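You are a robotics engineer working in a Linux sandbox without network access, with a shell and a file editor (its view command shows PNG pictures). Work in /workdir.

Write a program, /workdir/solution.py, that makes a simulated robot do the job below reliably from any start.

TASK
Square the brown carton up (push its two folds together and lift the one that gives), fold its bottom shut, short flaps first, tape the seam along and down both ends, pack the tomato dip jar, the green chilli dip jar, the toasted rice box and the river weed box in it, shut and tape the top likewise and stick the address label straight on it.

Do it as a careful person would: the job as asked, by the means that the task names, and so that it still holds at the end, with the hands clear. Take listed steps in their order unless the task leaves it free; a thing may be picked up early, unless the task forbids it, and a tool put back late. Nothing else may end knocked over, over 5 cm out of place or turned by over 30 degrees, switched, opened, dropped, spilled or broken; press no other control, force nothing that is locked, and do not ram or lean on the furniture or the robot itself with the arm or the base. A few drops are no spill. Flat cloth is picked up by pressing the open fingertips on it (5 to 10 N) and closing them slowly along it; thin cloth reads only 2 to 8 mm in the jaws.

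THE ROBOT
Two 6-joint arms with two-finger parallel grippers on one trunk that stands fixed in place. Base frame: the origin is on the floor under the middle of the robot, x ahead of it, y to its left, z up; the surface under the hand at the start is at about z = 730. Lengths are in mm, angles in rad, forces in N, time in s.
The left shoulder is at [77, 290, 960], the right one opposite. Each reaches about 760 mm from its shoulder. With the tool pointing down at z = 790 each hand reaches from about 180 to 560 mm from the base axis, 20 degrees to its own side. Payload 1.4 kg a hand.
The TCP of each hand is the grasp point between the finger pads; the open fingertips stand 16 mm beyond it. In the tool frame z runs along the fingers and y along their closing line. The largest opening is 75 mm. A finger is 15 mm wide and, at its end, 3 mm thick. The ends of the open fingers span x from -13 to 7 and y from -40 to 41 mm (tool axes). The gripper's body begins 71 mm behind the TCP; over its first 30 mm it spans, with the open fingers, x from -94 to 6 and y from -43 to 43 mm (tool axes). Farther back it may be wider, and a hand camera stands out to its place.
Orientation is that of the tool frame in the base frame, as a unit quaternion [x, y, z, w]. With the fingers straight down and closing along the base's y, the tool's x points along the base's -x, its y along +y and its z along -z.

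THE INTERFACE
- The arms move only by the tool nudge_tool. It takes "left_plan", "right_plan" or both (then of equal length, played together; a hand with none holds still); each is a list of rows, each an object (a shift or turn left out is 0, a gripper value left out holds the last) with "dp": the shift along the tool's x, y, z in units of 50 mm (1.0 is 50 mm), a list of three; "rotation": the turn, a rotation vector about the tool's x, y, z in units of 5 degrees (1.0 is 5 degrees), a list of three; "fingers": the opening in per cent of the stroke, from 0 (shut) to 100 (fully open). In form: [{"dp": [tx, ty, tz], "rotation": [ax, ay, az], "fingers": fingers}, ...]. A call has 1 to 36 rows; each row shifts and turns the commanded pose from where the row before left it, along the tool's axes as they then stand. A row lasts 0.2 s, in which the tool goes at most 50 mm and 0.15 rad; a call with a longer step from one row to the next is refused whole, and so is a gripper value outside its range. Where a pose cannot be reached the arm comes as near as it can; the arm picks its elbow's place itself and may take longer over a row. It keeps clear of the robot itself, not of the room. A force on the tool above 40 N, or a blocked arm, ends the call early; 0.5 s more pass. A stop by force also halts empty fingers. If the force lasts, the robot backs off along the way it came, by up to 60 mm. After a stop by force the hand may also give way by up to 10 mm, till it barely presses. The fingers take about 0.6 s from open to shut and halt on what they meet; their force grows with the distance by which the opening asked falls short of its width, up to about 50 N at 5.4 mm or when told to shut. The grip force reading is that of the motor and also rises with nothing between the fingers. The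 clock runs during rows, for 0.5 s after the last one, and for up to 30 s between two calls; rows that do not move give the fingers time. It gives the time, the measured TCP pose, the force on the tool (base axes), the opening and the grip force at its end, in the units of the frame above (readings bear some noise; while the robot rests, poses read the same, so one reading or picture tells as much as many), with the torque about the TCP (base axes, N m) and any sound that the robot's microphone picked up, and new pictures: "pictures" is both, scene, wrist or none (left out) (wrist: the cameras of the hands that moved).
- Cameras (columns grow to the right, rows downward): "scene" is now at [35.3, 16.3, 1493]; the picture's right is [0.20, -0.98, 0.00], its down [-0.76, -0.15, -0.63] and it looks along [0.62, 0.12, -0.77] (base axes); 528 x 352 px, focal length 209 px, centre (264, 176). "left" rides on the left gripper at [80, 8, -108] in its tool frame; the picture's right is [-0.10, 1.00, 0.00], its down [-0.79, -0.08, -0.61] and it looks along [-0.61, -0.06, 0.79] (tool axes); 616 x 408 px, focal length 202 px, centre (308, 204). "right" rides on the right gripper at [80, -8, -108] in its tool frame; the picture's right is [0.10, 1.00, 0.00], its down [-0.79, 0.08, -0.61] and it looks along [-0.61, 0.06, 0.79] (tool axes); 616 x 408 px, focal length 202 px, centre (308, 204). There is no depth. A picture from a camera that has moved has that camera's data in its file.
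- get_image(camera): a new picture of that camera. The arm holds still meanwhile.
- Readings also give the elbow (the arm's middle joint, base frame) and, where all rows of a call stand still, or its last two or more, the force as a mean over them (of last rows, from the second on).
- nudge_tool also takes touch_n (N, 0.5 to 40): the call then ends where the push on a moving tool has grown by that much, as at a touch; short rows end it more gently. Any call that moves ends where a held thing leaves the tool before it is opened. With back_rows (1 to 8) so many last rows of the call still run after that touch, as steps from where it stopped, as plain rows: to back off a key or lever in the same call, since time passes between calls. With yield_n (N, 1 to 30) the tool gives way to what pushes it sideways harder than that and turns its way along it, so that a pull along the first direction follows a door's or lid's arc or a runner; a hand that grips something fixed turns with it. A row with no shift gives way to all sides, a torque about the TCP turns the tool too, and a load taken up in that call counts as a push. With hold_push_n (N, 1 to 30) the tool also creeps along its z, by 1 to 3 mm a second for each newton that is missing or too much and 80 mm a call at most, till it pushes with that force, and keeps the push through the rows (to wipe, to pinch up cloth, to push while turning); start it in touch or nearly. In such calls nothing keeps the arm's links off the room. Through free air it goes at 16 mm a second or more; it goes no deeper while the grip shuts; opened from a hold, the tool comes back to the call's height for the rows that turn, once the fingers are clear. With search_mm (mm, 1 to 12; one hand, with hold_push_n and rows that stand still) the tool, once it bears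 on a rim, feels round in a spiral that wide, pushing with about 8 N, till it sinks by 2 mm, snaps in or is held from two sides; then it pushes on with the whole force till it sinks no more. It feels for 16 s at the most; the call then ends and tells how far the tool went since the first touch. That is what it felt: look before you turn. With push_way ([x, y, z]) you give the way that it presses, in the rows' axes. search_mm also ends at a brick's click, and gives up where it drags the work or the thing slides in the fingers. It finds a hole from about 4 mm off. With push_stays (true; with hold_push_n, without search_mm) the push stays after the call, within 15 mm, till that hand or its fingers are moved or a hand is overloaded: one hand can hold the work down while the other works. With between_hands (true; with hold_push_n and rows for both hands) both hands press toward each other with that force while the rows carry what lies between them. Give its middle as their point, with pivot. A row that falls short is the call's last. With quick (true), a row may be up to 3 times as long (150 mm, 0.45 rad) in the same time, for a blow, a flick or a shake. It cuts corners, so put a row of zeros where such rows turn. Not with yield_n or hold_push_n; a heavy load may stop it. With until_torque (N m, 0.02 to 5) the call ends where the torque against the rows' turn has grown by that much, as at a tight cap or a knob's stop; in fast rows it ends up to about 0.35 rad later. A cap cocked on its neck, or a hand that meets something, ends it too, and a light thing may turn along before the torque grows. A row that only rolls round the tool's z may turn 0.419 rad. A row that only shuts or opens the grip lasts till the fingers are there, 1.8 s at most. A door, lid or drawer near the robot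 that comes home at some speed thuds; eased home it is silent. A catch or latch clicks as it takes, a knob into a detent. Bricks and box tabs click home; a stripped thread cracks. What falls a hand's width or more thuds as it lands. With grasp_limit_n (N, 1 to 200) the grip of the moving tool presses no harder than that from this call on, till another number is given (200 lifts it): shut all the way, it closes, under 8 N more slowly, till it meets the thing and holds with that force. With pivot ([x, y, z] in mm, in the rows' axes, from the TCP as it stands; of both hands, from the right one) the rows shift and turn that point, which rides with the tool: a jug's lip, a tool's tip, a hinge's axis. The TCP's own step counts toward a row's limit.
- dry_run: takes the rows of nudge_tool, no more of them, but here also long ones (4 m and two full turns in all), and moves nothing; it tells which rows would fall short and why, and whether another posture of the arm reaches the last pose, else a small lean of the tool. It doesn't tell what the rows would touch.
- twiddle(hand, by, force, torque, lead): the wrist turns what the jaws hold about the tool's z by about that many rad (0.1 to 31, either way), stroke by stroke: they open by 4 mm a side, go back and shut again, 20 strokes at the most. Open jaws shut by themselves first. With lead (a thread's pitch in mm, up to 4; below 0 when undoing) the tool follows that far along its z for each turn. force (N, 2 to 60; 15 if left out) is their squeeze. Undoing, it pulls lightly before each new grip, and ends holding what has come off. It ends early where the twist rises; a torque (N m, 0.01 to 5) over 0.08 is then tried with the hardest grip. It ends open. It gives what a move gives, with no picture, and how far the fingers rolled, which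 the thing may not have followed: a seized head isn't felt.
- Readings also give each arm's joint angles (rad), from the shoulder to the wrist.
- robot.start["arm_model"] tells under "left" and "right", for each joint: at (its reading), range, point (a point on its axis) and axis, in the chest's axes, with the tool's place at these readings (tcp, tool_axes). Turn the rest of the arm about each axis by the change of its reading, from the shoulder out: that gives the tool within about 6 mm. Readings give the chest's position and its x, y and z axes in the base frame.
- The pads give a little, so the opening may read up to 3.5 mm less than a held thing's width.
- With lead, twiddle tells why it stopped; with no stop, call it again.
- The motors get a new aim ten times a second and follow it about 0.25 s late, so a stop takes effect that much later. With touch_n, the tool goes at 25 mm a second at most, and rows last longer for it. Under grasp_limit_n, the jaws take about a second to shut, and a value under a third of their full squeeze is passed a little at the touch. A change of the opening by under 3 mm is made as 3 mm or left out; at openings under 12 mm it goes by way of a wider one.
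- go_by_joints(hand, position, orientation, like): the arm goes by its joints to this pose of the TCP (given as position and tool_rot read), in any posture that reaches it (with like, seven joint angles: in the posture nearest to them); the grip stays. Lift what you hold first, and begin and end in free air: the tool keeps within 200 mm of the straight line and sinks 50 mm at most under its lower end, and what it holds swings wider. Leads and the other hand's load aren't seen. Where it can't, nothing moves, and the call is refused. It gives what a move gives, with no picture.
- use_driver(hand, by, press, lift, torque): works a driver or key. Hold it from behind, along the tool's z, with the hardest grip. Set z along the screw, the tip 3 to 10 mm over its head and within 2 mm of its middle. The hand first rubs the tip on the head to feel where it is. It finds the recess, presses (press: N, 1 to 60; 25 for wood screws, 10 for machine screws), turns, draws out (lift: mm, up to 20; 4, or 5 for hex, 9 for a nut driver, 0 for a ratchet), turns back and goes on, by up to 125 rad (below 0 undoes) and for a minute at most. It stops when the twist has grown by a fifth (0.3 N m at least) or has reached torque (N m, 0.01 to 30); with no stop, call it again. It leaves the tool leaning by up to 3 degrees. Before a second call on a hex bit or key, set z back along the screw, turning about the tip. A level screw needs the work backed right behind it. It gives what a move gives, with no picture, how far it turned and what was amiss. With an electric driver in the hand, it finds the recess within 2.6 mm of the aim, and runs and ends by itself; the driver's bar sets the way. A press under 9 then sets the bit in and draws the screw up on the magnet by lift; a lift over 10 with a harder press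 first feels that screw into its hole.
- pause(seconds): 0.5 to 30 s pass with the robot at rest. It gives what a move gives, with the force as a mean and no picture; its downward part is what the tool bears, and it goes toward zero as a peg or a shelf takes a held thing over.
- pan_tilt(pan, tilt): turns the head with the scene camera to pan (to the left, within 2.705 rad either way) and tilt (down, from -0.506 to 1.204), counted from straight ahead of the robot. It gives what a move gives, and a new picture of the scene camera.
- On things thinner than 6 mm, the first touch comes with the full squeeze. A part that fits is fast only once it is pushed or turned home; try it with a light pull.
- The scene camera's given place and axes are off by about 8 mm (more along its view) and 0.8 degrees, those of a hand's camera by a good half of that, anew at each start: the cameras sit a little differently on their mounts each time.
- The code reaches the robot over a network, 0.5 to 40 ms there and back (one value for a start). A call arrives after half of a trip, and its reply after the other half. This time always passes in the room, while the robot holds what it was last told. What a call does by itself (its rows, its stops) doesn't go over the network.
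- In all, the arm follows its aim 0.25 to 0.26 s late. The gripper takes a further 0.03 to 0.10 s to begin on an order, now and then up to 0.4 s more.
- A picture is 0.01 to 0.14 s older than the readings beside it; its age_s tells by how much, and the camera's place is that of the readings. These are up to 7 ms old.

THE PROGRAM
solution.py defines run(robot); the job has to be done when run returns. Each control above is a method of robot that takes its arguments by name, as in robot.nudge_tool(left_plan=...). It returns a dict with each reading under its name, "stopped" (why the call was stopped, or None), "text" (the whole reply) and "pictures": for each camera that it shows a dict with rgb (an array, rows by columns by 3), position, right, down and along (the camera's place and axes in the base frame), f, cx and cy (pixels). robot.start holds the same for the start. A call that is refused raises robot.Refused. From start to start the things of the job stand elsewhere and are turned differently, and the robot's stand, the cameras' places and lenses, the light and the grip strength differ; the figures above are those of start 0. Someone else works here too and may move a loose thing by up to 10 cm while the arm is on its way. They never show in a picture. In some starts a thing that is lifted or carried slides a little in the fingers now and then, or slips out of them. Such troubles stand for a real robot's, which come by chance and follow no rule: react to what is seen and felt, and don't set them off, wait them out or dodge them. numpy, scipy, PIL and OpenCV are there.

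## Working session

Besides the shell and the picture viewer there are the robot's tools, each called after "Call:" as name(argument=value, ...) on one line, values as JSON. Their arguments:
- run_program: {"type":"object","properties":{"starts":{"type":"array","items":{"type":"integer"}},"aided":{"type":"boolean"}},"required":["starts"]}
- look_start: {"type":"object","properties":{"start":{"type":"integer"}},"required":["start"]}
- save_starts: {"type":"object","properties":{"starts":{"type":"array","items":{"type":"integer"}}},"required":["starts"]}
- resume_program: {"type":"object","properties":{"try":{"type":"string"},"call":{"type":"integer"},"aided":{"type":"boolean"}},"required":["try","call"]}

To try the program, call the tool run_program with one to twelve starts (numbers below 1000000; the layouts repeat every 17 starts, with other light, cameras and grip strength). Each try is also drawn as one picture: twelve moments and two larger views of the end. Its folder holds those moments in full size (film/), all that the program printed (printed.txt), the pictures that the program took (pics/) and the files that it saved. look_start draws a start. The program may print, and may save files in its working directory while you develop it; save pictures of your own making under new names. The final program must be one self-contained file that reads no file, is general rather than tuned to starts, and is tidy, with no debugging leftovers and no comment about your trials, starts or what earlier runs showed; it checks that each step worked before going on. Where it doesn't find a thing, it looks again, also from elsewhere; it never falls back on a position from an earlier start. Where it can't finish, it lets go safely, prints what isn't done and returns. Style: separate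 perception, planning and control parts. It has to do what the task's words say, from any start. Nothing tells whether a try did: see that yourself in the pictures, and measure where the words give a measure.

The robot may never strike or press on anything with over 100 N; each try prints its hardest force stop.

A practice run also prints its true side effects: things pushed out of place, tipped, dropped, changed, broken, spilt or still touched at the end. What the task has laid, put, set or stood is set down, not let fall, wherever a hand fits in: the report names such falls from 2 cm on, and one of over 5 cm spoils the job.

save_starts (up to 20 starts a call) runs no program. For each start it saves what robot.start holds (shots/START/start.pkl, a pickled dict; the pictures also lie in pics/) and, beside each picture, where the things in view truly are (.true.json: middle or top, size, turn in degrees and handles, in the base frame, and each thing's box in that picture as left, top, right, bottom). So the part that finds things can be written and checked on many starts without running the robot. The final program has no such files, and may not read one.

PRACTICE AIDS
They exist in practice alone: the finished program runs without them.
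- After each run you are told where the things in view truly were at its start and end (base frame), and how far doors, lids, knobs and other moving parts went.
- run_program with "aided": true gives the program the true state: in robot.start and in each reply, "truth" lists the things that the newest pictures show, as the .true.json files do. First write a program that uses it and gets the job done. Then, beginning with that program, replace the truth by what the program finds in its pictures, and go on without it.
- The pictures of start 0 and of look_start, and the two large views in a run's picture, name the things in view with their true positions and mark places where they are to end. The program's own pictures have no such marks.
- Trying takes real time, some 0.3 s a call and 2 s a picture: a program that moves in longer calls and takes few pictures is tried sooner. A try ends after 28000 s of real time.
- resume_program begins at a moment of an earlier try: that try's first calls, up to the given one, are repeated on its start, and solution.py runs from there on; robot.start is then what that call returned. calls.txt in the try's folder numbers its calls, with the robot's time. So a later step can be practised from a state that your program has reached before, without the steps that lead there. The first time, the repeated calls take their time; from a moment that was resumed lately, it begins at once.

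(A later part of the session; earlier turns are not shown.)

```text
truly, at the start (base frame, mm): brown carton middle [442.0, -131.0, 732.0], turned -83.0 degrees; tomato dip jar middle [474.0, 133.0, 763.0], turned -75.0 degrees; brown carton inside top [400.0, -137.0, 808.0], turned -83.0 degrees; green chilli dip jar middle [381.0, 132.0, 763.0], turned -157.0 degrees; toasted rice box middle [627.0, 25.0, 750.0], turned 73.0 degrees; river weed box middle [582.0, 121.0, 747.0], turned -123.0 degrees; address label middle [736.0, 131.0, 805.0], turned -97.0 degrees; brown carton left bottom flap middle [356.0, -112.0, 738.0], turned to 0.0 degrees (shut 90.0, open 0.0); brown carton front bottom flap middle [356.0, -142.0, 732.0], turned to 0.0 degrees (shut 90.0, open 0.0); brown carton left wall middle [438.0, -101.0, 738.0], turned to 2.0 degrees (shut 90.0, open 0.0); brown carton back bottom flap middle [376.0, -291.0, 741.0], turned to 0.0 degrees (shut 90.0, open 0.0); brown carton back wall middle [461.0, -280.0, 741.0], turned to 178.0 degrees (shut 90.0, open 0.0); brown carton left top flap middle [520.0, -91.0, 738.0], turned to 0.0 degrees (shut 90.0, open 0.0); brown carton front top flap middle [528.0, -120.0, 732.0], turned to 0.0 degrees (shut 90.0, open 0.0); brown carton back top flap middle [547.0, -269.0, 741.0], turned to 0.0 degrees (shut 90.0, open 0.0); black die middle [516.0, 440.0, 742.0], turned -90.0 degrees
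truly, at the end (base frame, mm): toasted rice box middle [526.0, -103.0, 757.0], turned 43.0 degrees; address label middle [736.0, 131.0, 805.0], turned -97.0 degrees; black die middle [516.0, 440.0, 742.0], turned -90.0 degrees; brass die middle [516.0, 360.0, 742.0], turned -90.0 degrees; copper die middle [516.0, 280.0, 742.0], turned -90.0 degrees
truly, parts that move: brown carton left bottom flap turns from 90 (shut) to 0 (open) degrees: 0 at the start, 0 to 108.9 on the way, 89.7 at the end; brown carton front bottom flap turns from 90 (shut) to 0 (open) degrees: 0 at the start, -2.8 to 90.3 on the way, 90 at the end; brown carton left wall turns from 90 (shut) to 0 (open) degrees: 2 at the start, 2 to 135 on the way, 89.4 at the end; brown carton back bottom flap turns from 90 (shut) to 0 (open) degrees: 0 at the start, -19.9 to 90.3 on the way, 90 at the end; brown carton back wall turns from 90 (shut) to 0 (open) degrees: 178 at the start, 45 to 178 on the way, 90.6 at the end; brown carton left top flap turns from 90 (shut) to 0 (open) degrees: 0 at the start, -1.5 to 102 on the way, 87.3 at the end; brown carton front top flap turns from 90 (shut) to 0 (open) degrees: 0 at the start, -7.9 to 90.3 on the way, 48.9 at the end; brown carton back top flap turns from 90 (shut) to 0 (open) degrees: 0 at the start, -1.8 to 90.3 on the way, 49.4 at the end
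[962] DROP tape gun [ 567. -414.  908.] 0.55
Trouble with the step 'tape its top': dropped on purpose
[979] AMONG None None None TRUE []
Trouble in getting clear: the tape gun was not found
Trouble with the step 'tape its top': the tape gun was not found
[1027] AMONG None None None TRUE []
Trouble in getting clear: the tape gun was not found
Trouble with the step 'tape its top': the tape gun was not found
[1074] AMONG None None None TRUE []
Trouble in getting clear: the tape gun was not found
Trouble with the step 'tape its top': the tape gun was not found
[1124] AMONG None None None TRUE []
Trouble in getting clear: the tape gun was not found
Trouble with the step 'tape its top': the tape gun was not found
[1172] AMONG None None None TRUE []
Trouble in getting clear: the tape gun was not found
Trouble with the step 'tape its top': the tape gun was not found
[1221] AMONG None None None TRUE []
Trouble in getting clear: the tape gun was not found
Trouble with the step 'tape its top': the tape gun was not found
[1270] AMONG None None None TRUE []
Trouble in getting clear: the tape gun was not found
[1305] !! tape2 Trouble('the tape gun was not found') tape:3420 ready_gun:3407 take_gun:3369 approach:2778 locate:2746
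calls 1305

start 91: the program ran to its end; ended at 1500 s after 1080 calls; force stops 0; side effects: none; picture: runs/126_start91/film.png
truly, at the start (base frame, mm): tomato dip jar middle [419.0, 20.0, 763.0], turned 50.0 degrees; brown carton inside top [466.0, -164.0, 808.0], turned -94.0 degrees; green chilli dip jar middle [428.0, 117.0, 763.0], turned -171.0 degrees; toasted rice box middle [609.0, 23.0, 750.0], turned -126.0 degrees; river weed box middle [553.0, 143.0, 747.0], turned -113.0 degrees; address label middle [710.0, 74.0, 805.0], turned -90.0 degrees; brown carton front bottom flap middle [421.0, -161.0, 732.0], turned to 0.0 degrees (shut 90.0, open 0.0); brown carton left bottom flap middle [427.0, -131.0, 738.0], turned to 0.0 degrees (shut 90.0, open 0.0); brown carton back bottom flap middle [412.0, -311.0, 741.0], turned to 0.0 degrees (shut 90.0, open 0.0); brown carton left wall middle [510.0, -136.0, 738.0], turned to 2.0 degrees (shut 90.0, open 0.0); brown carton back wall middle [498.0, -316.0, 741.0], turned to 178.0 degrees (shut 90.0, open 0.0); copper die middle [516.0, 230.0, 742.0], turned -90.0 degrees; brown carton left top flap middle [592.0, -142.0, 738.0], turned to 0.0 degrees (shut 90.0, open 0.0); brown carton front top flap middle [594.0, -172.0, 732.0], turned to 0.0 degrees (shut 90.0, open 0.0); brown carton back top flap middle [584.0, -322.0, 741.0], turned to 0.0 degrees (shut 90.0, open 0.0); brass die middle [516.0, 310.0, 742.0], turned -90.0 degrees
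truly, at the end (base frame, mm): brown carton middle [555.0, -85.0, 780.0], turned -50.0 degrees; address label middle [521.0, -116.0, 830.0], turned -140.0 degrees; black die middle [516.0, 390.0, 742.0], turned -90.0 degrees; brass die middle [516.0, 310.0, 742.0], turned -90.0 degrees; copper die middle [516.0, 230.0, 742.0], turned -90.0 degrees; noodle press base middle [568.0, 580.0, 818.0], turned -90.0 degrees
truly, parts that move: brown carton front bottom flap turns from 90 (shut) to 0 (open) degrees: 0 at the start, 0 to 90.3 on the way, 90 at the end; brown carton left bottom flap turns from 90 (shut) to 0 (open) degrees: 0 at the start, 0 to 104.8 on the way, 89.7 at the end; brown carton back bottom flap turns from 90 (shut) to 0 (open) degrees: 0 at the start, -7 to 90.3 on the way, 90 at the end; brown carton left wall turns from 90 (shut) to 0 (open) degrees: 2 at the start, 2 to 135 on the way, 89.2 at the end; brown carton back wall turns from 90 (shut) to 0 (open) degrees: 178 at the start, 45 to 178 on the way, 90.8 at the end; brown carton left top flap turns from 90 (shut) to 0 (open) degrees: 0 at the start, 0 to 99.5 on the way, 89.8 at the end; brown carton front top flap turns from 90 (shut) to 0 (open) degrees: 0 at the start, -8.1 to 90.3 on the way, 90.1 at the end; brown carton back top flap turns from 90 (shut) to 0 (open) degrees: 0 at the start, -0.8 to 90.3 on the way, 89.9 at the end
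[557] DROP green chilli dip jar [415.  74. 831.] 0.94
Trouble with the step 'pack the green chilli dip jar': dropped on purpose
[574] AMONG green  [424.  82. 730.] yaw -44 [-0.  0.  1.] [0. 0. 1.] TRUE [([427.0, 85.0, 763.0], 143.0, 0)]
[1080] undone []
calls 1080

start 92: the program ran to its end; ended at 1582 s after 1148 calls; force stops 0; side effects: none; picture: runs/126_start92/film.png
truly, at the start (base frame, mm): brown carton middle [448.0, -171.0, 732.0], turned -102.0 degrees; tomato dip jar middle [390.0, 7.0, 763.0], turned -179.0 degrees; brown carton inside top [406.0, -163.0, 808.0], turned -102.0 degrees; green chilli dip jar middle [409.0, 99.0, 763.0], turned 19.0 degrees; toasted rice box middle [584.0, -31.0, 750.0], turned -93.0 degrees; river weed box middle [537.0, 59.0, 747.0], turned 116.0 degrees; address label middle [644.0, 84.0, 805.0], turned -97.0 degrees; brown carton back bottom flap middle [333.0, -301.0, 741.0], turned to 0.0 degrees (shut 90.0, open 0.0); copper die middle [466.0, 230.0, 742.0], turned -90.0 degrees; brown carton back wall middle [418.0, -318.0, 741.0], turned to 178.0 degrees (shut 90.0, open 0.0); brown carton front bottom flap middle [363.0, -154.0, 732.0], turned to 0.0 degrees (shut 90.0, open 0.0); brown carton left bottom flap middle [373.0, -126.0, 738.0], turned to 0.0 degrees (shut 90.0, open 0.0); brown carton left wall middle [454.0, -142.0, 738.0], turned to 2.0 degrees (shut 90.0, open 0.0); brass die middle [466.0, 310.0, 742.0], turned -90.0 degrees; brown carton back top flap middle [502.0, -336.0, 741.0], turned to 0.0 degrees (shut 90.0, open 0.0); hand wheel middle [561.0, 230.0, 737.0], turned -90.0 degrees
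truly, at the end (base frame, mm): brown carton middle [547.0, -78.0, 780.0], turned -51.0 degrees; address label middle [506.0, -114.0, 830.0], turned -142.0 degrees; black die middle [466.0, 390.0, 742.0], turned -90.0 degrees; brass die middle [466.0, 310.0, 742.0], turned -90.0 degrees; copper die middle [466.0, 230.0, 742.0], turned -90.0 degrees; noodle press base middle [518.0, 580.0, 818.0], turned -90.0 degrees; wing nut middle [561.0, 390.0, 740.0], turned -90.0 degrees; wing nut middle [561.0, 315.0, 740.0], turned -90.0 degrees
truly, parts that move: brown carton back bottom flap turns from 90 (shut) to 0 (open) degrees: 0 at the start, -26.2 to 90.3 on the way, 90 at the end; brown carton back wall turns from 90 (shut) to 0 (open) degrees: 178 at the start, 45 to 178 on the way, 91 at the end; brown carton front bottom flap turns from 90 (shut) to 0 (open) degrees: 0 at the start, -1.9 to 90.3 on the way, 90 at the end; brown carton left bottom flap turns from 90 (shut) to 0 (open) degrees: 0 at the start, 0 to 98.6 on the way, 89.7 at the end; brown carton left wall turns from 90 (shut) to 0 (open) degrees: 2 at the start, 2 to 135 on the way, 89 at the end; brown carton back top flap turns from 90 (shut) to 0 (open) degrees: 0 at the start, -8.2 to 90.3 on the way, 89.9 at the end; brown carton front top flap turns from 90 (shut) to 0 (open) degrees: 0 at the start, -9.6 to 90.3 on the way, 90.2 at the end; brown carton left top flap turns from 90 (shut) to 0 (open) degrees: 0 at the start, -1.4 to 101.3 on the way, 89.9 at the end
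[590] DROP green chilli dip jar [ 397. -228.  852.] 1.0
Trouble with the step 'pack the green chilli dip jar': dropped on purpose
[607] AMONG green  [ 392. -231.  730.] yaw -3 [-0. -0.  1.] [0. 0. 1.] TRUE [([397.0, -230.0, 763.0], 18.0, 0)]
Trouble with the step 'tape its top': a move ended early: stopped in row 31 (right hand): the held thing left the tool; the commanded pose is now the measured one
[878] AMONG tape g [ 564. -388.  730.] yaw 43 [0. 0. 1.] [-0.  0.  1.] TRUE []
[1148] undone []
calls 1148
```

```bash
cd /workdir && ls && wc -l src/*.py && cat /tmp/x_plain.py
```

```text
__pycache__
chk.py
cnt.sh
crop.py
devh.py
fake.py
forces.py
fuzz.py
last.sh
lg.sh
lib.py
lp.sh
lr.sh
maps.py
mk.sh
mkall.sh
mkworlds.py
mont.py
old
pics
runs
shots
solution.py
src
start0
sub.py
summ.py
t.py
t2.py
t_flaps.py
things.pkl
view.py
views.pkl
worlds.pkl
wp.py
x.py
x_fold.py
   666 src/10_geometry.py
   359 src/20_perception.py
   148 src/25_finding.py
   237 src/30_planning.py
   512 src/35_plans.py
   100 src/36_closing.py
   164 src/37_taping.py
    56 src/38_packing.py
    33 src/39_label.py
   262 src/40_control.py
   139 src/45_eyes.py
   191 src/50_hands.py
   342 src/60_job.py
   150 src/62_closing.py
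   141 src/63_taping.py
    55 src/64_packing.py
    71 src/65_label.py
    72 src/70_run.py
  3698 total
TRIES=5
def main(j):
    among=j.eyes.find_among
    def logged(G,*a):
        r=among(G,*a)
        if not isinstance(G[0],Carton): say('AMONG',describe(r),r and r.pose.R[:,2].round(2),r and r.pose.R[2].round(2),'TRUE',[(v['centre'],v['yaw'],v['tilt']) for n,v in j.rig.seen.items() if n.endswith(G[0].name)])
        return r
    j.eyes.find_among=logged
    say('undone',j.do())
def fake_patches():
    Eyes.find_among=lambda self,G,*a: self.world.put(G[0])
_trace(TapingPlanner,'toppling')
```

```bash
cd /workdir && ls runs | tail -15 && grep -nE '>>|STOP|==|!!|plan|find|AMONG|DROP|low way' runs/126_start84/log.txt | tail -40; cat runs/126_start84/printed.txt | tail -30
```

```text
125_start77
125_start79
125_start80
126_start81
126_start82
126_start83
126_start84
126_start85
126_start86
126_start87
126_start88
126_start89
126_start90
126_start91
126_start92
244:[318] find ['right'] None | moved None | TRUE []
247:[322] find ['left'] None | moved None | TRUE []
249:[325] find ['left'] None | moved None | TRUE []
251:[327] !! square Trouble('the tomato dip jar was not found') square_up:3028 make_room:3004 clear:2937 <genexpr>:2937 carry:2986 fetch:2980 approach:2778 locate:2746
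260:[340] AMONG None None None TRUE []
261:[341] find [] None | moved None | TRUE []
262:[342] find [] None | moved None | TRUE []
264:[345] find ['right'] None | moved None | TRUE []
266:[348] find ['right'] None | moved None | TRUE []
269:[352] find ['left'] None | moved None | TRUE []
271:[355] find ['left'] None | moved None | TRUE []
273:[357] find [] carton [ 408. -151.  812.] yaw -17 Y[29. 96.  0.] sh 2 Fb=10 Ft=-5 Rb=5 Rt=5 Lb=-8 Lt=-4 | moved [-0.  0.  0.] | TRUE None
274:[357] plan fold_pitches 0.0s None
275:[357] plan squaring_place 1.5s <[440. -70. 730.] x[ 24. -97.   0.] z[  0.   0. 100.]> 3.0
276:[358] plan move_away 0.7s Hold(right <[ 0.  0. 62.] x[-100.    0.    0.] z[   0.    0. -100.]> 75) <[ 301. -538.  730.] x[100.  -2.   0.] z[  0.   0. 100.]>
278:[361] find ['right'] None | moved None | TRUE []
280:[363] find [] None | moved None | TRUE []
282:[366] find ['right'] None | moved None | TRUE []
284:[370] find ['right'] None | moved None | TRUE []
287:[374] find ['left'] None | moved None | TRUE []
289:[377] find ['left'] None | moved None | TRUE []
291:[378] !! square Trouble('the tomato dip jar was not found') square_up:3028 make_room:3004 clear:2937 <genexpr>:2937 carry:2986 fetch:2980 approach:2778 locate:2746
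300:[391] AMONG None None None TRUE []
301:[392] find [] None | moved None | TRUE []
302:[393] find [] None | moved None | TRUE []
304:[396] find ['right'] None | moved None | TRUE []
306:[399] find ['right'] None | moved None | TRUE []
309:[403] find ['left'] None | moved None | TRUE []
311:[406] find ['left'] None | moved None | TRUE []
313:[408] find [] carton [ 408. -151.  813.] yaw -17 Y[29. 96.  1.] sh 2 Fb=11 Ft=-5 Rb=5 Rt=5 Lb=-9 Lt=-4 | moved [ 0. -0.  0.] | TRUE None
314:[408] plan fold_pitches 0.0s None
315:[408] plan squaring_place 1.6s <[440. -70. 730.] x[ 24. -97.   0.] z[  0.   0. 100.]> 3.0
316:[409] plan move_away 0.7s Hold(right <[ 0.  0. 62.] x[-100.    0.    0.] z[   0.    0. -100.]> 75) <[ 301. -538.  730.] x[100.  -2.   0.] z[  0.   0. 100.]>
318:[412] find ['right'] None | moved None | TRUE []
320:[414] find [] None | moved None | TRUE []
322:[417] find ['right'] None | moved None | TRUE []
324:[420] find ['right'] None | moved None | TRUE []
327:[424] find ['left'] None | moved None | TRUE []
329:[427] find ['left'] None | moved None | TRUE []
331:[428] !! square Trouble('the tomato dip jar was not found') square_up:3028 make_room:3004 clear:2937 <genexpr>:2937 carry:2986 fetch:2980 approach:2778 locate:2746
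Trouble with the step 'square the carton up': a move ended early: stopped in row 9 (right hand): the held thing left the tool; the commanded pose is now the measured one
[85] AMONG None None None TRUE []
Trouble in getting clear: the tomato dip jar was not found
Trouble with the step 'square the carton up': the tomato dip jar was not found
[136] AMONG None None None TRUE []
Trouble in getting clear: the tomato dip jar was not found
Trouble with the step 'square the carton up': the tomato dip jar was not found
[186] AMONG None None None TRUE []
Trouble in getting clear: the tomato dip jar was not found
Trouble with the step 'square the carton up': the tomato dip jar was not found
[237] AMONG None None None TRUE []
Trouble in getting clear: the tomato dip jar was not found
Trouble with the step 'square the carton up': the tomato dip jar was not found
[288] AMONG None None None TRUE []
Trouble in getting clear: the tomato dip jar was not found
Trouble with the step 'square the carton up': the tomato dip jar was not found
[340] AMONG None None None TRUE []
Trouble in getting clear: the tomato dip jar was not found
Trouble with the step 'square the carton up': the tomato dip jar was not found
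[391] AMONG None None None TRUE []
Trouble in getting clear: the tomato dip jar was not found
[428] !! square Trouble('the tomato dip jar was not found') square_up:3028 make_room:3004 clear:2937 <genexpr>:2937 carry:2986 fetch:2980 approach:2778 locate:2746
calls 428
```

```bash
cd /workdir && grep -nE -B14 -A6 'left the tool' runs/126_start84/log.txt | cut -c1-260 | head -50; ls runs/126_start84; cat runs/126_start84/*.txt | grep -iE 'floor|side effect' | head
```

```text
31-[56] plan squaring_place 1.6s <[440. -70. 730.] x[ 24. -97.   0.] z[  0.   0. 100.]> 3.0
32-[57] plan move_away 0.7s Hold(right <[ 0.  0. 62.] x[-100.    0.    0.] z[   0.    0. -100.]> 75) <[ 301. -538.  730.] x[100.  -2.   0.] z[  0.   0. 100.]>
33-[58]      L [235. 432. 985.] lag[ 0. -0.  0.] w0.0
34-[59]      R [337.  75. 848.] lag[-1.  0. -2.] w74.9
35-[60] find ['right'] tomato [336.  76. 730.] yaw -1 | moved [-0.  0. -0.] | TRUE [([337.0, 76.0, 763.0], -86.0, 0)]
36-[61]      R [336.  76. 848.] lag[-1. -0. -2.] w74.9
37-[62]      R [336.  77. 847.] lag[-0. -1. -1.] w74.9
38-[63]      R [336.  76. 846.] lag[0. 0. 0.] w74.9
39-[64]      R [335.  76. 798.] lag[ 1. -0. -2.] w74.9
40-[65]      R [337.  76. 794.] lag[-1. -0.  2.] w74.9
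41-[66]      R [336.  76. 775.] lag[-0.  0.  1.] w74.9
42-[67]      R [336.  76. 775.] lag[0. 0. 1.] w42.6
43-[68]      R [334.  71. 794.] lag[ 1.  4. 12.] w42.6
44-[68] low way 4211 2.4s [335  69  91] [334  47  91] [ 315 -133   91] [ 288 -393   91] [ 296 -480   91] [ 301 -538   91]
45:[69]    STOP stopped in row 9 (right hand): the held thing left the tool; the commanded pose is now the measured one
46-[69]      R [331. -20. 808.] lag[0. 0. 0.] w0.0
47:[69] !! square Trouble('a move ended early: stopped in row 9 (right hand): the held thing left the tool; the commanded pose is now the measured one') square_up:3028 make_room:3004 clear:2937 <genexpr>:2937 carry:2987 set_down:2832 go:2711 dropping:3903 move
48-[70]      L [235. 432. 985.] lag[ 0. -0. -0.] w0.0 R [330. -21. 808.] lag[1. 1. 1.] w0.0
49-[71]    >> heard: thud
50-[71]      R [330. -21. 808.] lag[1. 1. 1.] w24.0
51-[72]      R [330. -21. 884.] lag[0. 1. 5.] w24.0
52-[73]      L [235. 432. 985.] lag[ 0. -0. -0.] w0.0
53-[74]      R [ 131. -564.  986.] lag[ 0. -1. -1.] w24.0
calls.txt
film
film.png
log.txt
pics
printed.txt
snaps.pkl
solution.py
views.pkl
```

```bash
cd /workdir && cat src/50_hands.py && sed -n 1,140p src/35_plans.py
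```

```text
class Hands:
    """The moves that all steps are made of."""

    def __init__(self, rig):
        self.rig, self.left, self.right = rig, rig.left, rig.right
        self.world, self.origins, self.lost = World(), {}, set()
        self.eyes, self.plan = Eyes(rig, self.world), LabellingPlanner(self.world, rig.left, rig.right)

    def move(self, arm, way, **options):
        self.rig.move(**{arm.name: way}, **options)

    def move_all(self, ways, **options):
        self.rig.move(**{arm.name: way for arm, way in ways.items()}, **options)

    def bear(self, legs, **options):
        self.rig.bear(**{arm.name: leg for arm, leg in legs.items()}, **options)

    def go(self, arm, to, opening=None, **room):
        """Take a hand through free air to a pose or a posture."""
        q = to if isinstance(to, np.ndarray) else arm.model.inverse(to)[0]
        widest = arm.opening if opening is None else max(opening, arm.opening)
        if np.abs(q - arm.q_goal).max() < 0.01 and opening is None:
            return
        space = self.plan.space(arm, widest, **room)
        if arm.held is None:
            space.held = np.vstack([hand_balls(part * widest)[:FINGER_BALLS] for part in (0, 0.5)])
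        laden = arm.holds is not None and arm.holds[0].name in self.origins
        way = laden and space.first_free(self.plan.carrying_ways(arm, q))
        way = [Go(posture, opening) for posture in way or space.route(arm.q_goal, q)]
        if opening is not None and opening < widest - 3:
            first = way[0].to
            way.insert(0, Go(arm.q_goal + (first - arm.q_goal) * 50 / max(50, arm.goal.gap(arm.model.forward(first))[0])))
        self.move(arm, way, speed=100 if laden else 230, spin=0.7)
        if arm.adrift or np.abs(arm.q_goal - arm.q + arm.trim).max() > 0.02 or arm.trim.any():
            self.rig.anchor(arm)
        if opening == 0:
            self.check_empty(arm)

    def check_empty(self, arm):
        """Make sure that fingers which were told to shut have caught nothing."""
        before = np.inf
        while 1.5 < arm.width < before - 1:
            before = arm.width
            self.rig.move(**{arm.name: Go()}, rest=2)
        if arm.width > 1.5:
            self.rig.grip(arm, arm.width + 20)
            raise Trouble(f"the {arm.name} fingers shut on something")

    def park(self, *arms):
        for arm in arms:
            self.go(arm, Planner.PARKS[arm.name])

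    def locate(self, thing, *arms, **options):
        """A thing as it is now. If it is not seen, the hands make way and then look for it themselves."""
        seen = self.eyes.find(thing, *arms, **options)
        idle = [arm for arm in (self.right, self.left) if not arm.busy]
        if not seen and idle:
            self.park(*idle)
            seen = self.eyes.find(thing, **options)
        for arm in idle * (not seen):
            for q in self.plan.lookouts(arm, thing.pose.p, 2, (220, 380), 30):
                self.go(arm, q)
                seen = seen or self.eyes.find(thing, arm, **options)
            self.park(arm)
            if seen:
                break
        if not seen:
            raise Trouble(f"the {self.miss(thing).name} was not found")
        return seen

    def miss(self, thing):
        """Note that a thing may have fallen over, if it is of a kind that can."""
        if len(thing.stances()) > 1:
            self.lost.add(thing.name)
        return thing

    def look_round(self, thing):
        """A thing that may have fallen, however it has come to rest. The nearer hand keeps well off as it looks for it."""
        views, idle = [], [arm for arm in (self.left, self.right) if not arm.busy]
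        arm = min(idle, key=lambda arm: norm(thing.pose.p - arm.model.chain.base))
        for q in self.plan.lookouts(arm, thing.pose.p, 2, (260, 420), 110):
            self.go(arm, q)
            views.append(self.rig.look(arm.name))
        self.park(arm)
        return self.eyes.find_among(thing.stances(), [*views, self.rig.look("scene")]) or self.locate(thing.upright())

    def approach(self, name, plan, **options):
        """Bring hands to their places before a thing, anew if it is then seen elsewhere.

        The plan takes the thing and gives what was chosen, and a function that gives for
        the thing a waypoint for each hand. Returns the thing and what was chosen."""
        for _ in range(4):
            thing = self.world[name]
            chosen, hover = plan(thing)
            legs = hover(thing)
            self.park(*[arm for arm in (self.left, self.right) if arm is not next(iter(legs)) and not arm.busy])
            for arm, leg in legs.items():
                self.go(arm, leg.to, leg.opening)
            goals = [arm.q_goal for arm in legs]
            seen = self.locate(thing, *legs, **options)
            length, angle = thing.pose.gap(seen.pose)
            in_reach = all(arm.model.inverse(leg.to)[1] > 0 for arm, leg in hover(seen).items())
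            if length < (14 if in_reach else 3) and angle < 0.14:
                for (arm, leg), q in zip(hover(seen).items(), goals):
                    if arm.q_goal is not q:
                        self.go(arm, leg.to, leg.opening)
                self.move_all(hover(seen), speed=80)
                self.rig.settle(*legs)
                if max(norm(arm.lag) for arm in legs) > 15:
                    raise Trouble(f"a hand did not get to its place before the {name}")
                return seen, chosen
        raise Trouble(f"the {name} does not stay in its place")

    def drag(self, start, goal, touches, force):
        """Press fingertips on a thing that they hover over, and lead its frame from a start to a goal."""
        def legs(frame, height, pushes):
            return {arm.name: Go(touch.pose(frame, height * Z), push=pushes[arm], at=touch.tip) for arm, touch in touches.items()}
        weight = {arm: -force * Z for arm in touches}
        self.rig.move(**legs(start, 0, {arm: 0 * Z for arm in touches}), speed=50)
        self.rig.bear(**legs(start, 0, weight))
        count = 1 + int(max(norm(goal(touch.point) - start(touch.point)) for touch in touches.values()) / 30)
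        frames = [slide(start, goal, part) for part in np.linspace(0, 1, count + 1)]
        friction = dict.fromkeys(touches, 0.4 * force)
        for before, after in zip(frames, frames[1:]):
            ways = {arm: unit(after(touch.point) - before(touch.point) + 1e-6 * X) for arm, touch in touches.items()}
            self.rig.move(**legs(after, 0, {arm: weight[arm] + friction[arm] * ways[arm] for arm in touches}), speed=80)
            for arm, touch in touches.items():
                friction[arm] = np.clip(friction[arm] + 0.7 * arm.error(touch.tip) @ ways[arm], 0, force)
        self.rig.bear(**{arm.name: Go(arm.pose, push=0 * Z, at=touch.tip) for arm, touch in touches.items()})
        self.move_all({arm: arm.goal.moved(30 * Z) for arm in touches})

    def grasp(self, thing, hold):
        """Close in on a thing that the hand hovers before, and grip it."""
        arm, pose = hold.arm, thing.pose * hold.pose
        self.move(arm, pose.backed(20), speed=110)
        self.rig.settle(arm, within=1.5, tries=1)
        self.move(arm, pose, speed=60)
        self.rig.grip(arm, 0, grasp_limit_n=thing.SQUEEZE)

    def pick(self, thing, hold):
        arm = hold.arm
        self.grasp(thing, hold)
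        if abs(arm.width - thing.GIRTH) > 8:
            self.release(hold)
            raise Trouble(f"the grip missed the {self.miss(thing).name}")
        arm.take(thing, Hold(arm, hold.pose, min(hold.opening, 64), hold.way_in))
        self.origins[thing.name] = self.world.things.pop(thing.name).pose
        self.move(arm, arm.pose.moved(30 * Z), speed=80)

    def set_down(self, arm, goal, height=30):
        """Carry what a hand holds to a pose and let it go there."""
        thing, hold = arm.holds
        pose = goal * hold.settled(0.5)
        self.go(arm, pose.moved(height * Z))
        self.rig.settle(arm, within=1.5)
        self.move(arm, pose.moved(-3 * Z), speed=50)
        arm.unload()
        self.move(arm, pose)
        self.release(hold)
        return self.world.put(thing.at(goal))

    def lift_off(self, arm, touch):
        """Ease a pressing fingertip and raise it."""
        self.bear({arm: Go(arm.pose, push=0 * Z, at=touch.tip)})
        self.move(arm, arm.goal.moved(30 * Z))

    def release(self, hold):
        arm = hold.arm
        self.rig.grip(arm, hold.opening)
        arm.holds = arm.held = None
        arm.unload()
        self.move(arm, arm.goal.backed(hold.way_in), speed=110)

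    def let_go(self, arm):
        """Open a hand wherever it is. A thing that it has lost is taken to lie under it, till it is seen."""
        thing, hold = arm.holds
        self.rig.grip(arm, 24)
        arm.holds = arm.held = None
        arm.unload()
        if thing.name in self.origins:
            self.world.put(thing.at(arm.pose * hold.pose.inverse()).upright())
            self.lost.add(thing.name)

    def grip_card(self, hold):
        self.rig.grip(hold.arm, 0, grasp_limit_n=Carton.SQUEEZE)
        if not 1.0 < hold.arm.width < 6:
            self.release(hold)
            raise Trouble("the grip missed the flap")
        hold.arm.holds = (self.world["carton"], hold)


class Touch:
    """A fingertip on a point of a thing. The point is in the thing's frame, the tool's R in the room's."""

    def __init__(self, point, R, tip):
        self.point, self.R, self.tip = point, R, tip

    def pose(self, frame, shift=0):
        return tip_pose(frame(self.point) + shift, self.R, self.tip)


class Hold:
    """A grip on a thing: the tool's pose in the thing's frame, and the opening and the length of the way in."""

    def __init__(self, arm, pose, opening, way_in):
        self.arm, self.pose, self.opening, self.way_in = arm, pose, opening, way_in

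    def hover(self, frame):
        return (frame * self.pose).backed(self.way_in)

    def settled(self, part):
        """The grip after the thing has turned some part of the way to lie flush between the pads."""
        closing = self.pose.R[:, 1]
        turn = cross(closing, unit(closing * (1, 1, 0)))
        return Pose(self.pose.p, exp_rot(part * turn) @ self.pose.R)


class Folds:
    """Both hands at the lying carton's left (-1) and right (1) fold. Places are along and above its flat frame."""
    HOOK = 22.0

    def __init__(self, frame, arms, pitches, height):
        self.frame, self.heights = frame, {-1: None, 1: height}
        self.arms, self.pitches = dict(zip((-1, 1), arms)), dict(zip((-1, 1), pitches))

    @staticmethod
    def hook(shear):
        """Where one finger lies on the half open carton while the other one is behind its upper right fold."""
        return vec(-21, 7) + Carton.WIDTH * vec(cos(shear), sin(shear))

    def leg(self, side, place, push=None):
        leg = Planner.fold_tool(self.frame, side, self.pitches[side], *place, self.heights[side])
        leg.push = None if push is None else self.frame.R @ push
        return leg

    def legs(self, left, right, left_push=None, right_push=None):
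        return {self.arms[-1]: self.leg(-1, left, left_push), self.arms[1]: self.leg(1, right, right_push)}

    def tips(self):
        return np.array([self.frame.local(arm.pose(self.leg(side, (0, 0)).at))[::2] for side, arm in self.arms.items()])


def aims(arm, point, pitches, swings=range(-45, 46, 15), rolls=range(-120, 121, 20)):
    """Orientations of a tool near a point, counted from the plane that the arm works in."""
    pitch, swing, roll = grid(pitches, swings, rolls)
    return down(heading(point - arm.model.chain.base), pitch) @ rx(swing) @ rz(roll)


def slipperiness(R, way):
    """A cost for pushing along a way with so much lean that the fingers' smooth edges touch, and not their pads."""
    x, _, z = np.moveaxis(apply(np.swapaxes(R, -1, -2), way), -1, 0)
    return 4 * np.maximum(0, -0.05 - x) + 6 * np.maximum(0, x - z + 0.3)


def slide(start, goal, part, haste=1.0):
    """Poses part of the way along the table from a start to goals. Haste lets the shift outrun the turn."""
    turn = wrap(heading(goal.R[..., 0]) - heading(start.R[:, 0]))
    return Pose(start.p + (goal.p - start.p) * np.minimum(1, part * haste)[..., None], rz(part * turn) @ start.R)


def through(knots):
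    """For rows of four knots, sixteen steps that lead straight from knot to knot."""
    return np.column_stack([np.interp(np.arange(16) / 5, range(4), row) for row in np.eye(4)]) @ knots


def rising_ways(low, high, up, random, n=2500):
    """Rows of tool poses from a low one to a high one. Each shifts, rises, turns, and tilts an axis of the tool at its own times."""
    tilt = unit(cross(low.R @ up, high.R @ up) + 1e-9) * np.arccos(np.clip(up @ low.R.T @ high.R @ up, -1, 1))
    turn = log_rot(exp_rot(-tilt) @ high.R @ low.R.T)
    parts = np.sort(random.uniform(-0.5, 1.5, (n, 2, 4)).clip(0, 1), 1)
    via = low.p + parts[..., [0, 0, 1]] * (high.p - low.p)
    via[..., :2] += random.normal(size=(n, 2, 2)) * random.choice((0, 0, 50, 120), (n, 2, 1))
    via[..., 2] += random.choice((0, 0, 0, 30, 60, 100), (n, 2))
    via[::3, 1, :2] = via[::3, 0, :2]
    steps = through(np.hstack([np.tile([*low.p, 0, 0], (n, 1, 1)), np.dstack([via, parts[..., 2:]]), np.tile([*high.p, 1, 1], (n, 1, 1))]))
    turns = turn - 2 * np.pi * unit(turn + 1e-9) * (norm(turn) > 1.2) * (random.random((n, 1, 1)) < 0.3)
    return Pose(steps[..., :3], exp_rot(steps[..., 4:] * tilt) @ exp_rot(steps[..., 3:4] * turns) @ low.R)


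def winding_ways(start, goal, random, n=2500):
    """Rows of postures from a start to a goal. Each joint moves at its own times, and strays a little."""
    via = start + np.sort(random.uniform(-0.2, 1.2, (n, 2, 6)).clip(0, 1), 1) * (goal - start)
    via += random.normal(size=(n, 1, 6)) * random.choice((0.1, 0.2, 0.3), (n, 1, 1))
    return through(np.hstack([np.tile(start, (n, 1, 1)), via, np.tile(goal, (n, 1, 1))]))


class Planner:
    """Chooses places for things, and ways for the hands that are within reach and free."""
    PARKS = {"left": Pose((230, 430, 1000), down(20, 20)), "right": Pose((130, -560, 1000), down(-70, 20))}

    def __init__(self, world, left, right):
        self.world, self.left, self.right = world, left, right

    def other(self, arm):
        return self.left if arm is self.right else self.right

    def space(self, arm, opening=None, put=(), touch=(), skip=(), other="as it is", **options):
        """An arm's room, with some things put elsewhere, some to be touched and some left out."""
        things = {**self.world.things, **{thing.name: thing for thing in put}}
        left_out = [*skip, *[thing.name for thing in touch]]
        return Space(arm.model, arm.opening if opening is None else opening,
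                     [solid for name, thing in things.items() if name not in left_out for solid in thing.solids()],
                     [solid for thing in touch for solid in thing.solids()],
                     self.other(arm).balls() if isinstance(other, str) else other, arm.held, **options)

    def retreat(self, arm):
        """The pose to which a hand best draws back from whatever it may be touching."""
        back, up = grid((0, 40, 80), (0, 40, 80, 140))
        ends, space = arm.goal.backed(back[:, None]).moved(up[:, None] * Z), self.space(arm)
        q, margin = arm.model.inverse(Pose.stack([arm.goal.moved(part * (ends.p - arm.goal.p)) for part in (0.2, 0.5, 1)], 1))
        return ends[np.argmax(np.minimum(space.clearance(q), 25).sum(1) - (back + up) / 50 - 1000 * (margin.min(1) < 0))]

    def carrying_ways(self, arm, goal):
        """Rows of postures by which a hand may take what it holds to a posture.

        Those come first that keep it low, level and well over the table the most, where a fall would do no harm."""
        (thing, hold), model, random = arm.holds, arm.model, np.random.default_rng(0)
        start, end = model.forward(arm.q_goal), model.forward(goal)
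        order = 1 if start.p[2] <= end.p[2] else -1
        by_tool, margin = model.inverse(rising_ways(*(start, end)[::order], hold.pose.R[2], random)[:, ::order])
        by_joints = winding_ways(arm.q_goal, goal, random)
        q = np.vstack([by_tool, by_joints])
        margin = np.vstack([margin, model.inverse(model.forward(by_joints))[1]])
        q = q[(margin.min(1) >= min(0.05, margin[0, 0], margin[0, -1])) & (np.abs(np.diff(q, axis=1)).max((1, 2)) < 0.9)]
        poses = model.forward(q) * hold.pose.inverse()
        middle = poses(thing.BALANCE)
        height = middle[..., 2] - middle[..., [0, -1], 2].min(1, keepdims=True)
        harm = 1 + np.abs(height) / 40 + 6 * np.arccos(poses.R[..., 2, 2].clip(-1, 1))
        harm += np.clip(norm((middle - model.chain.base)[..., :2]) - 540, 0, 160) / 10
```

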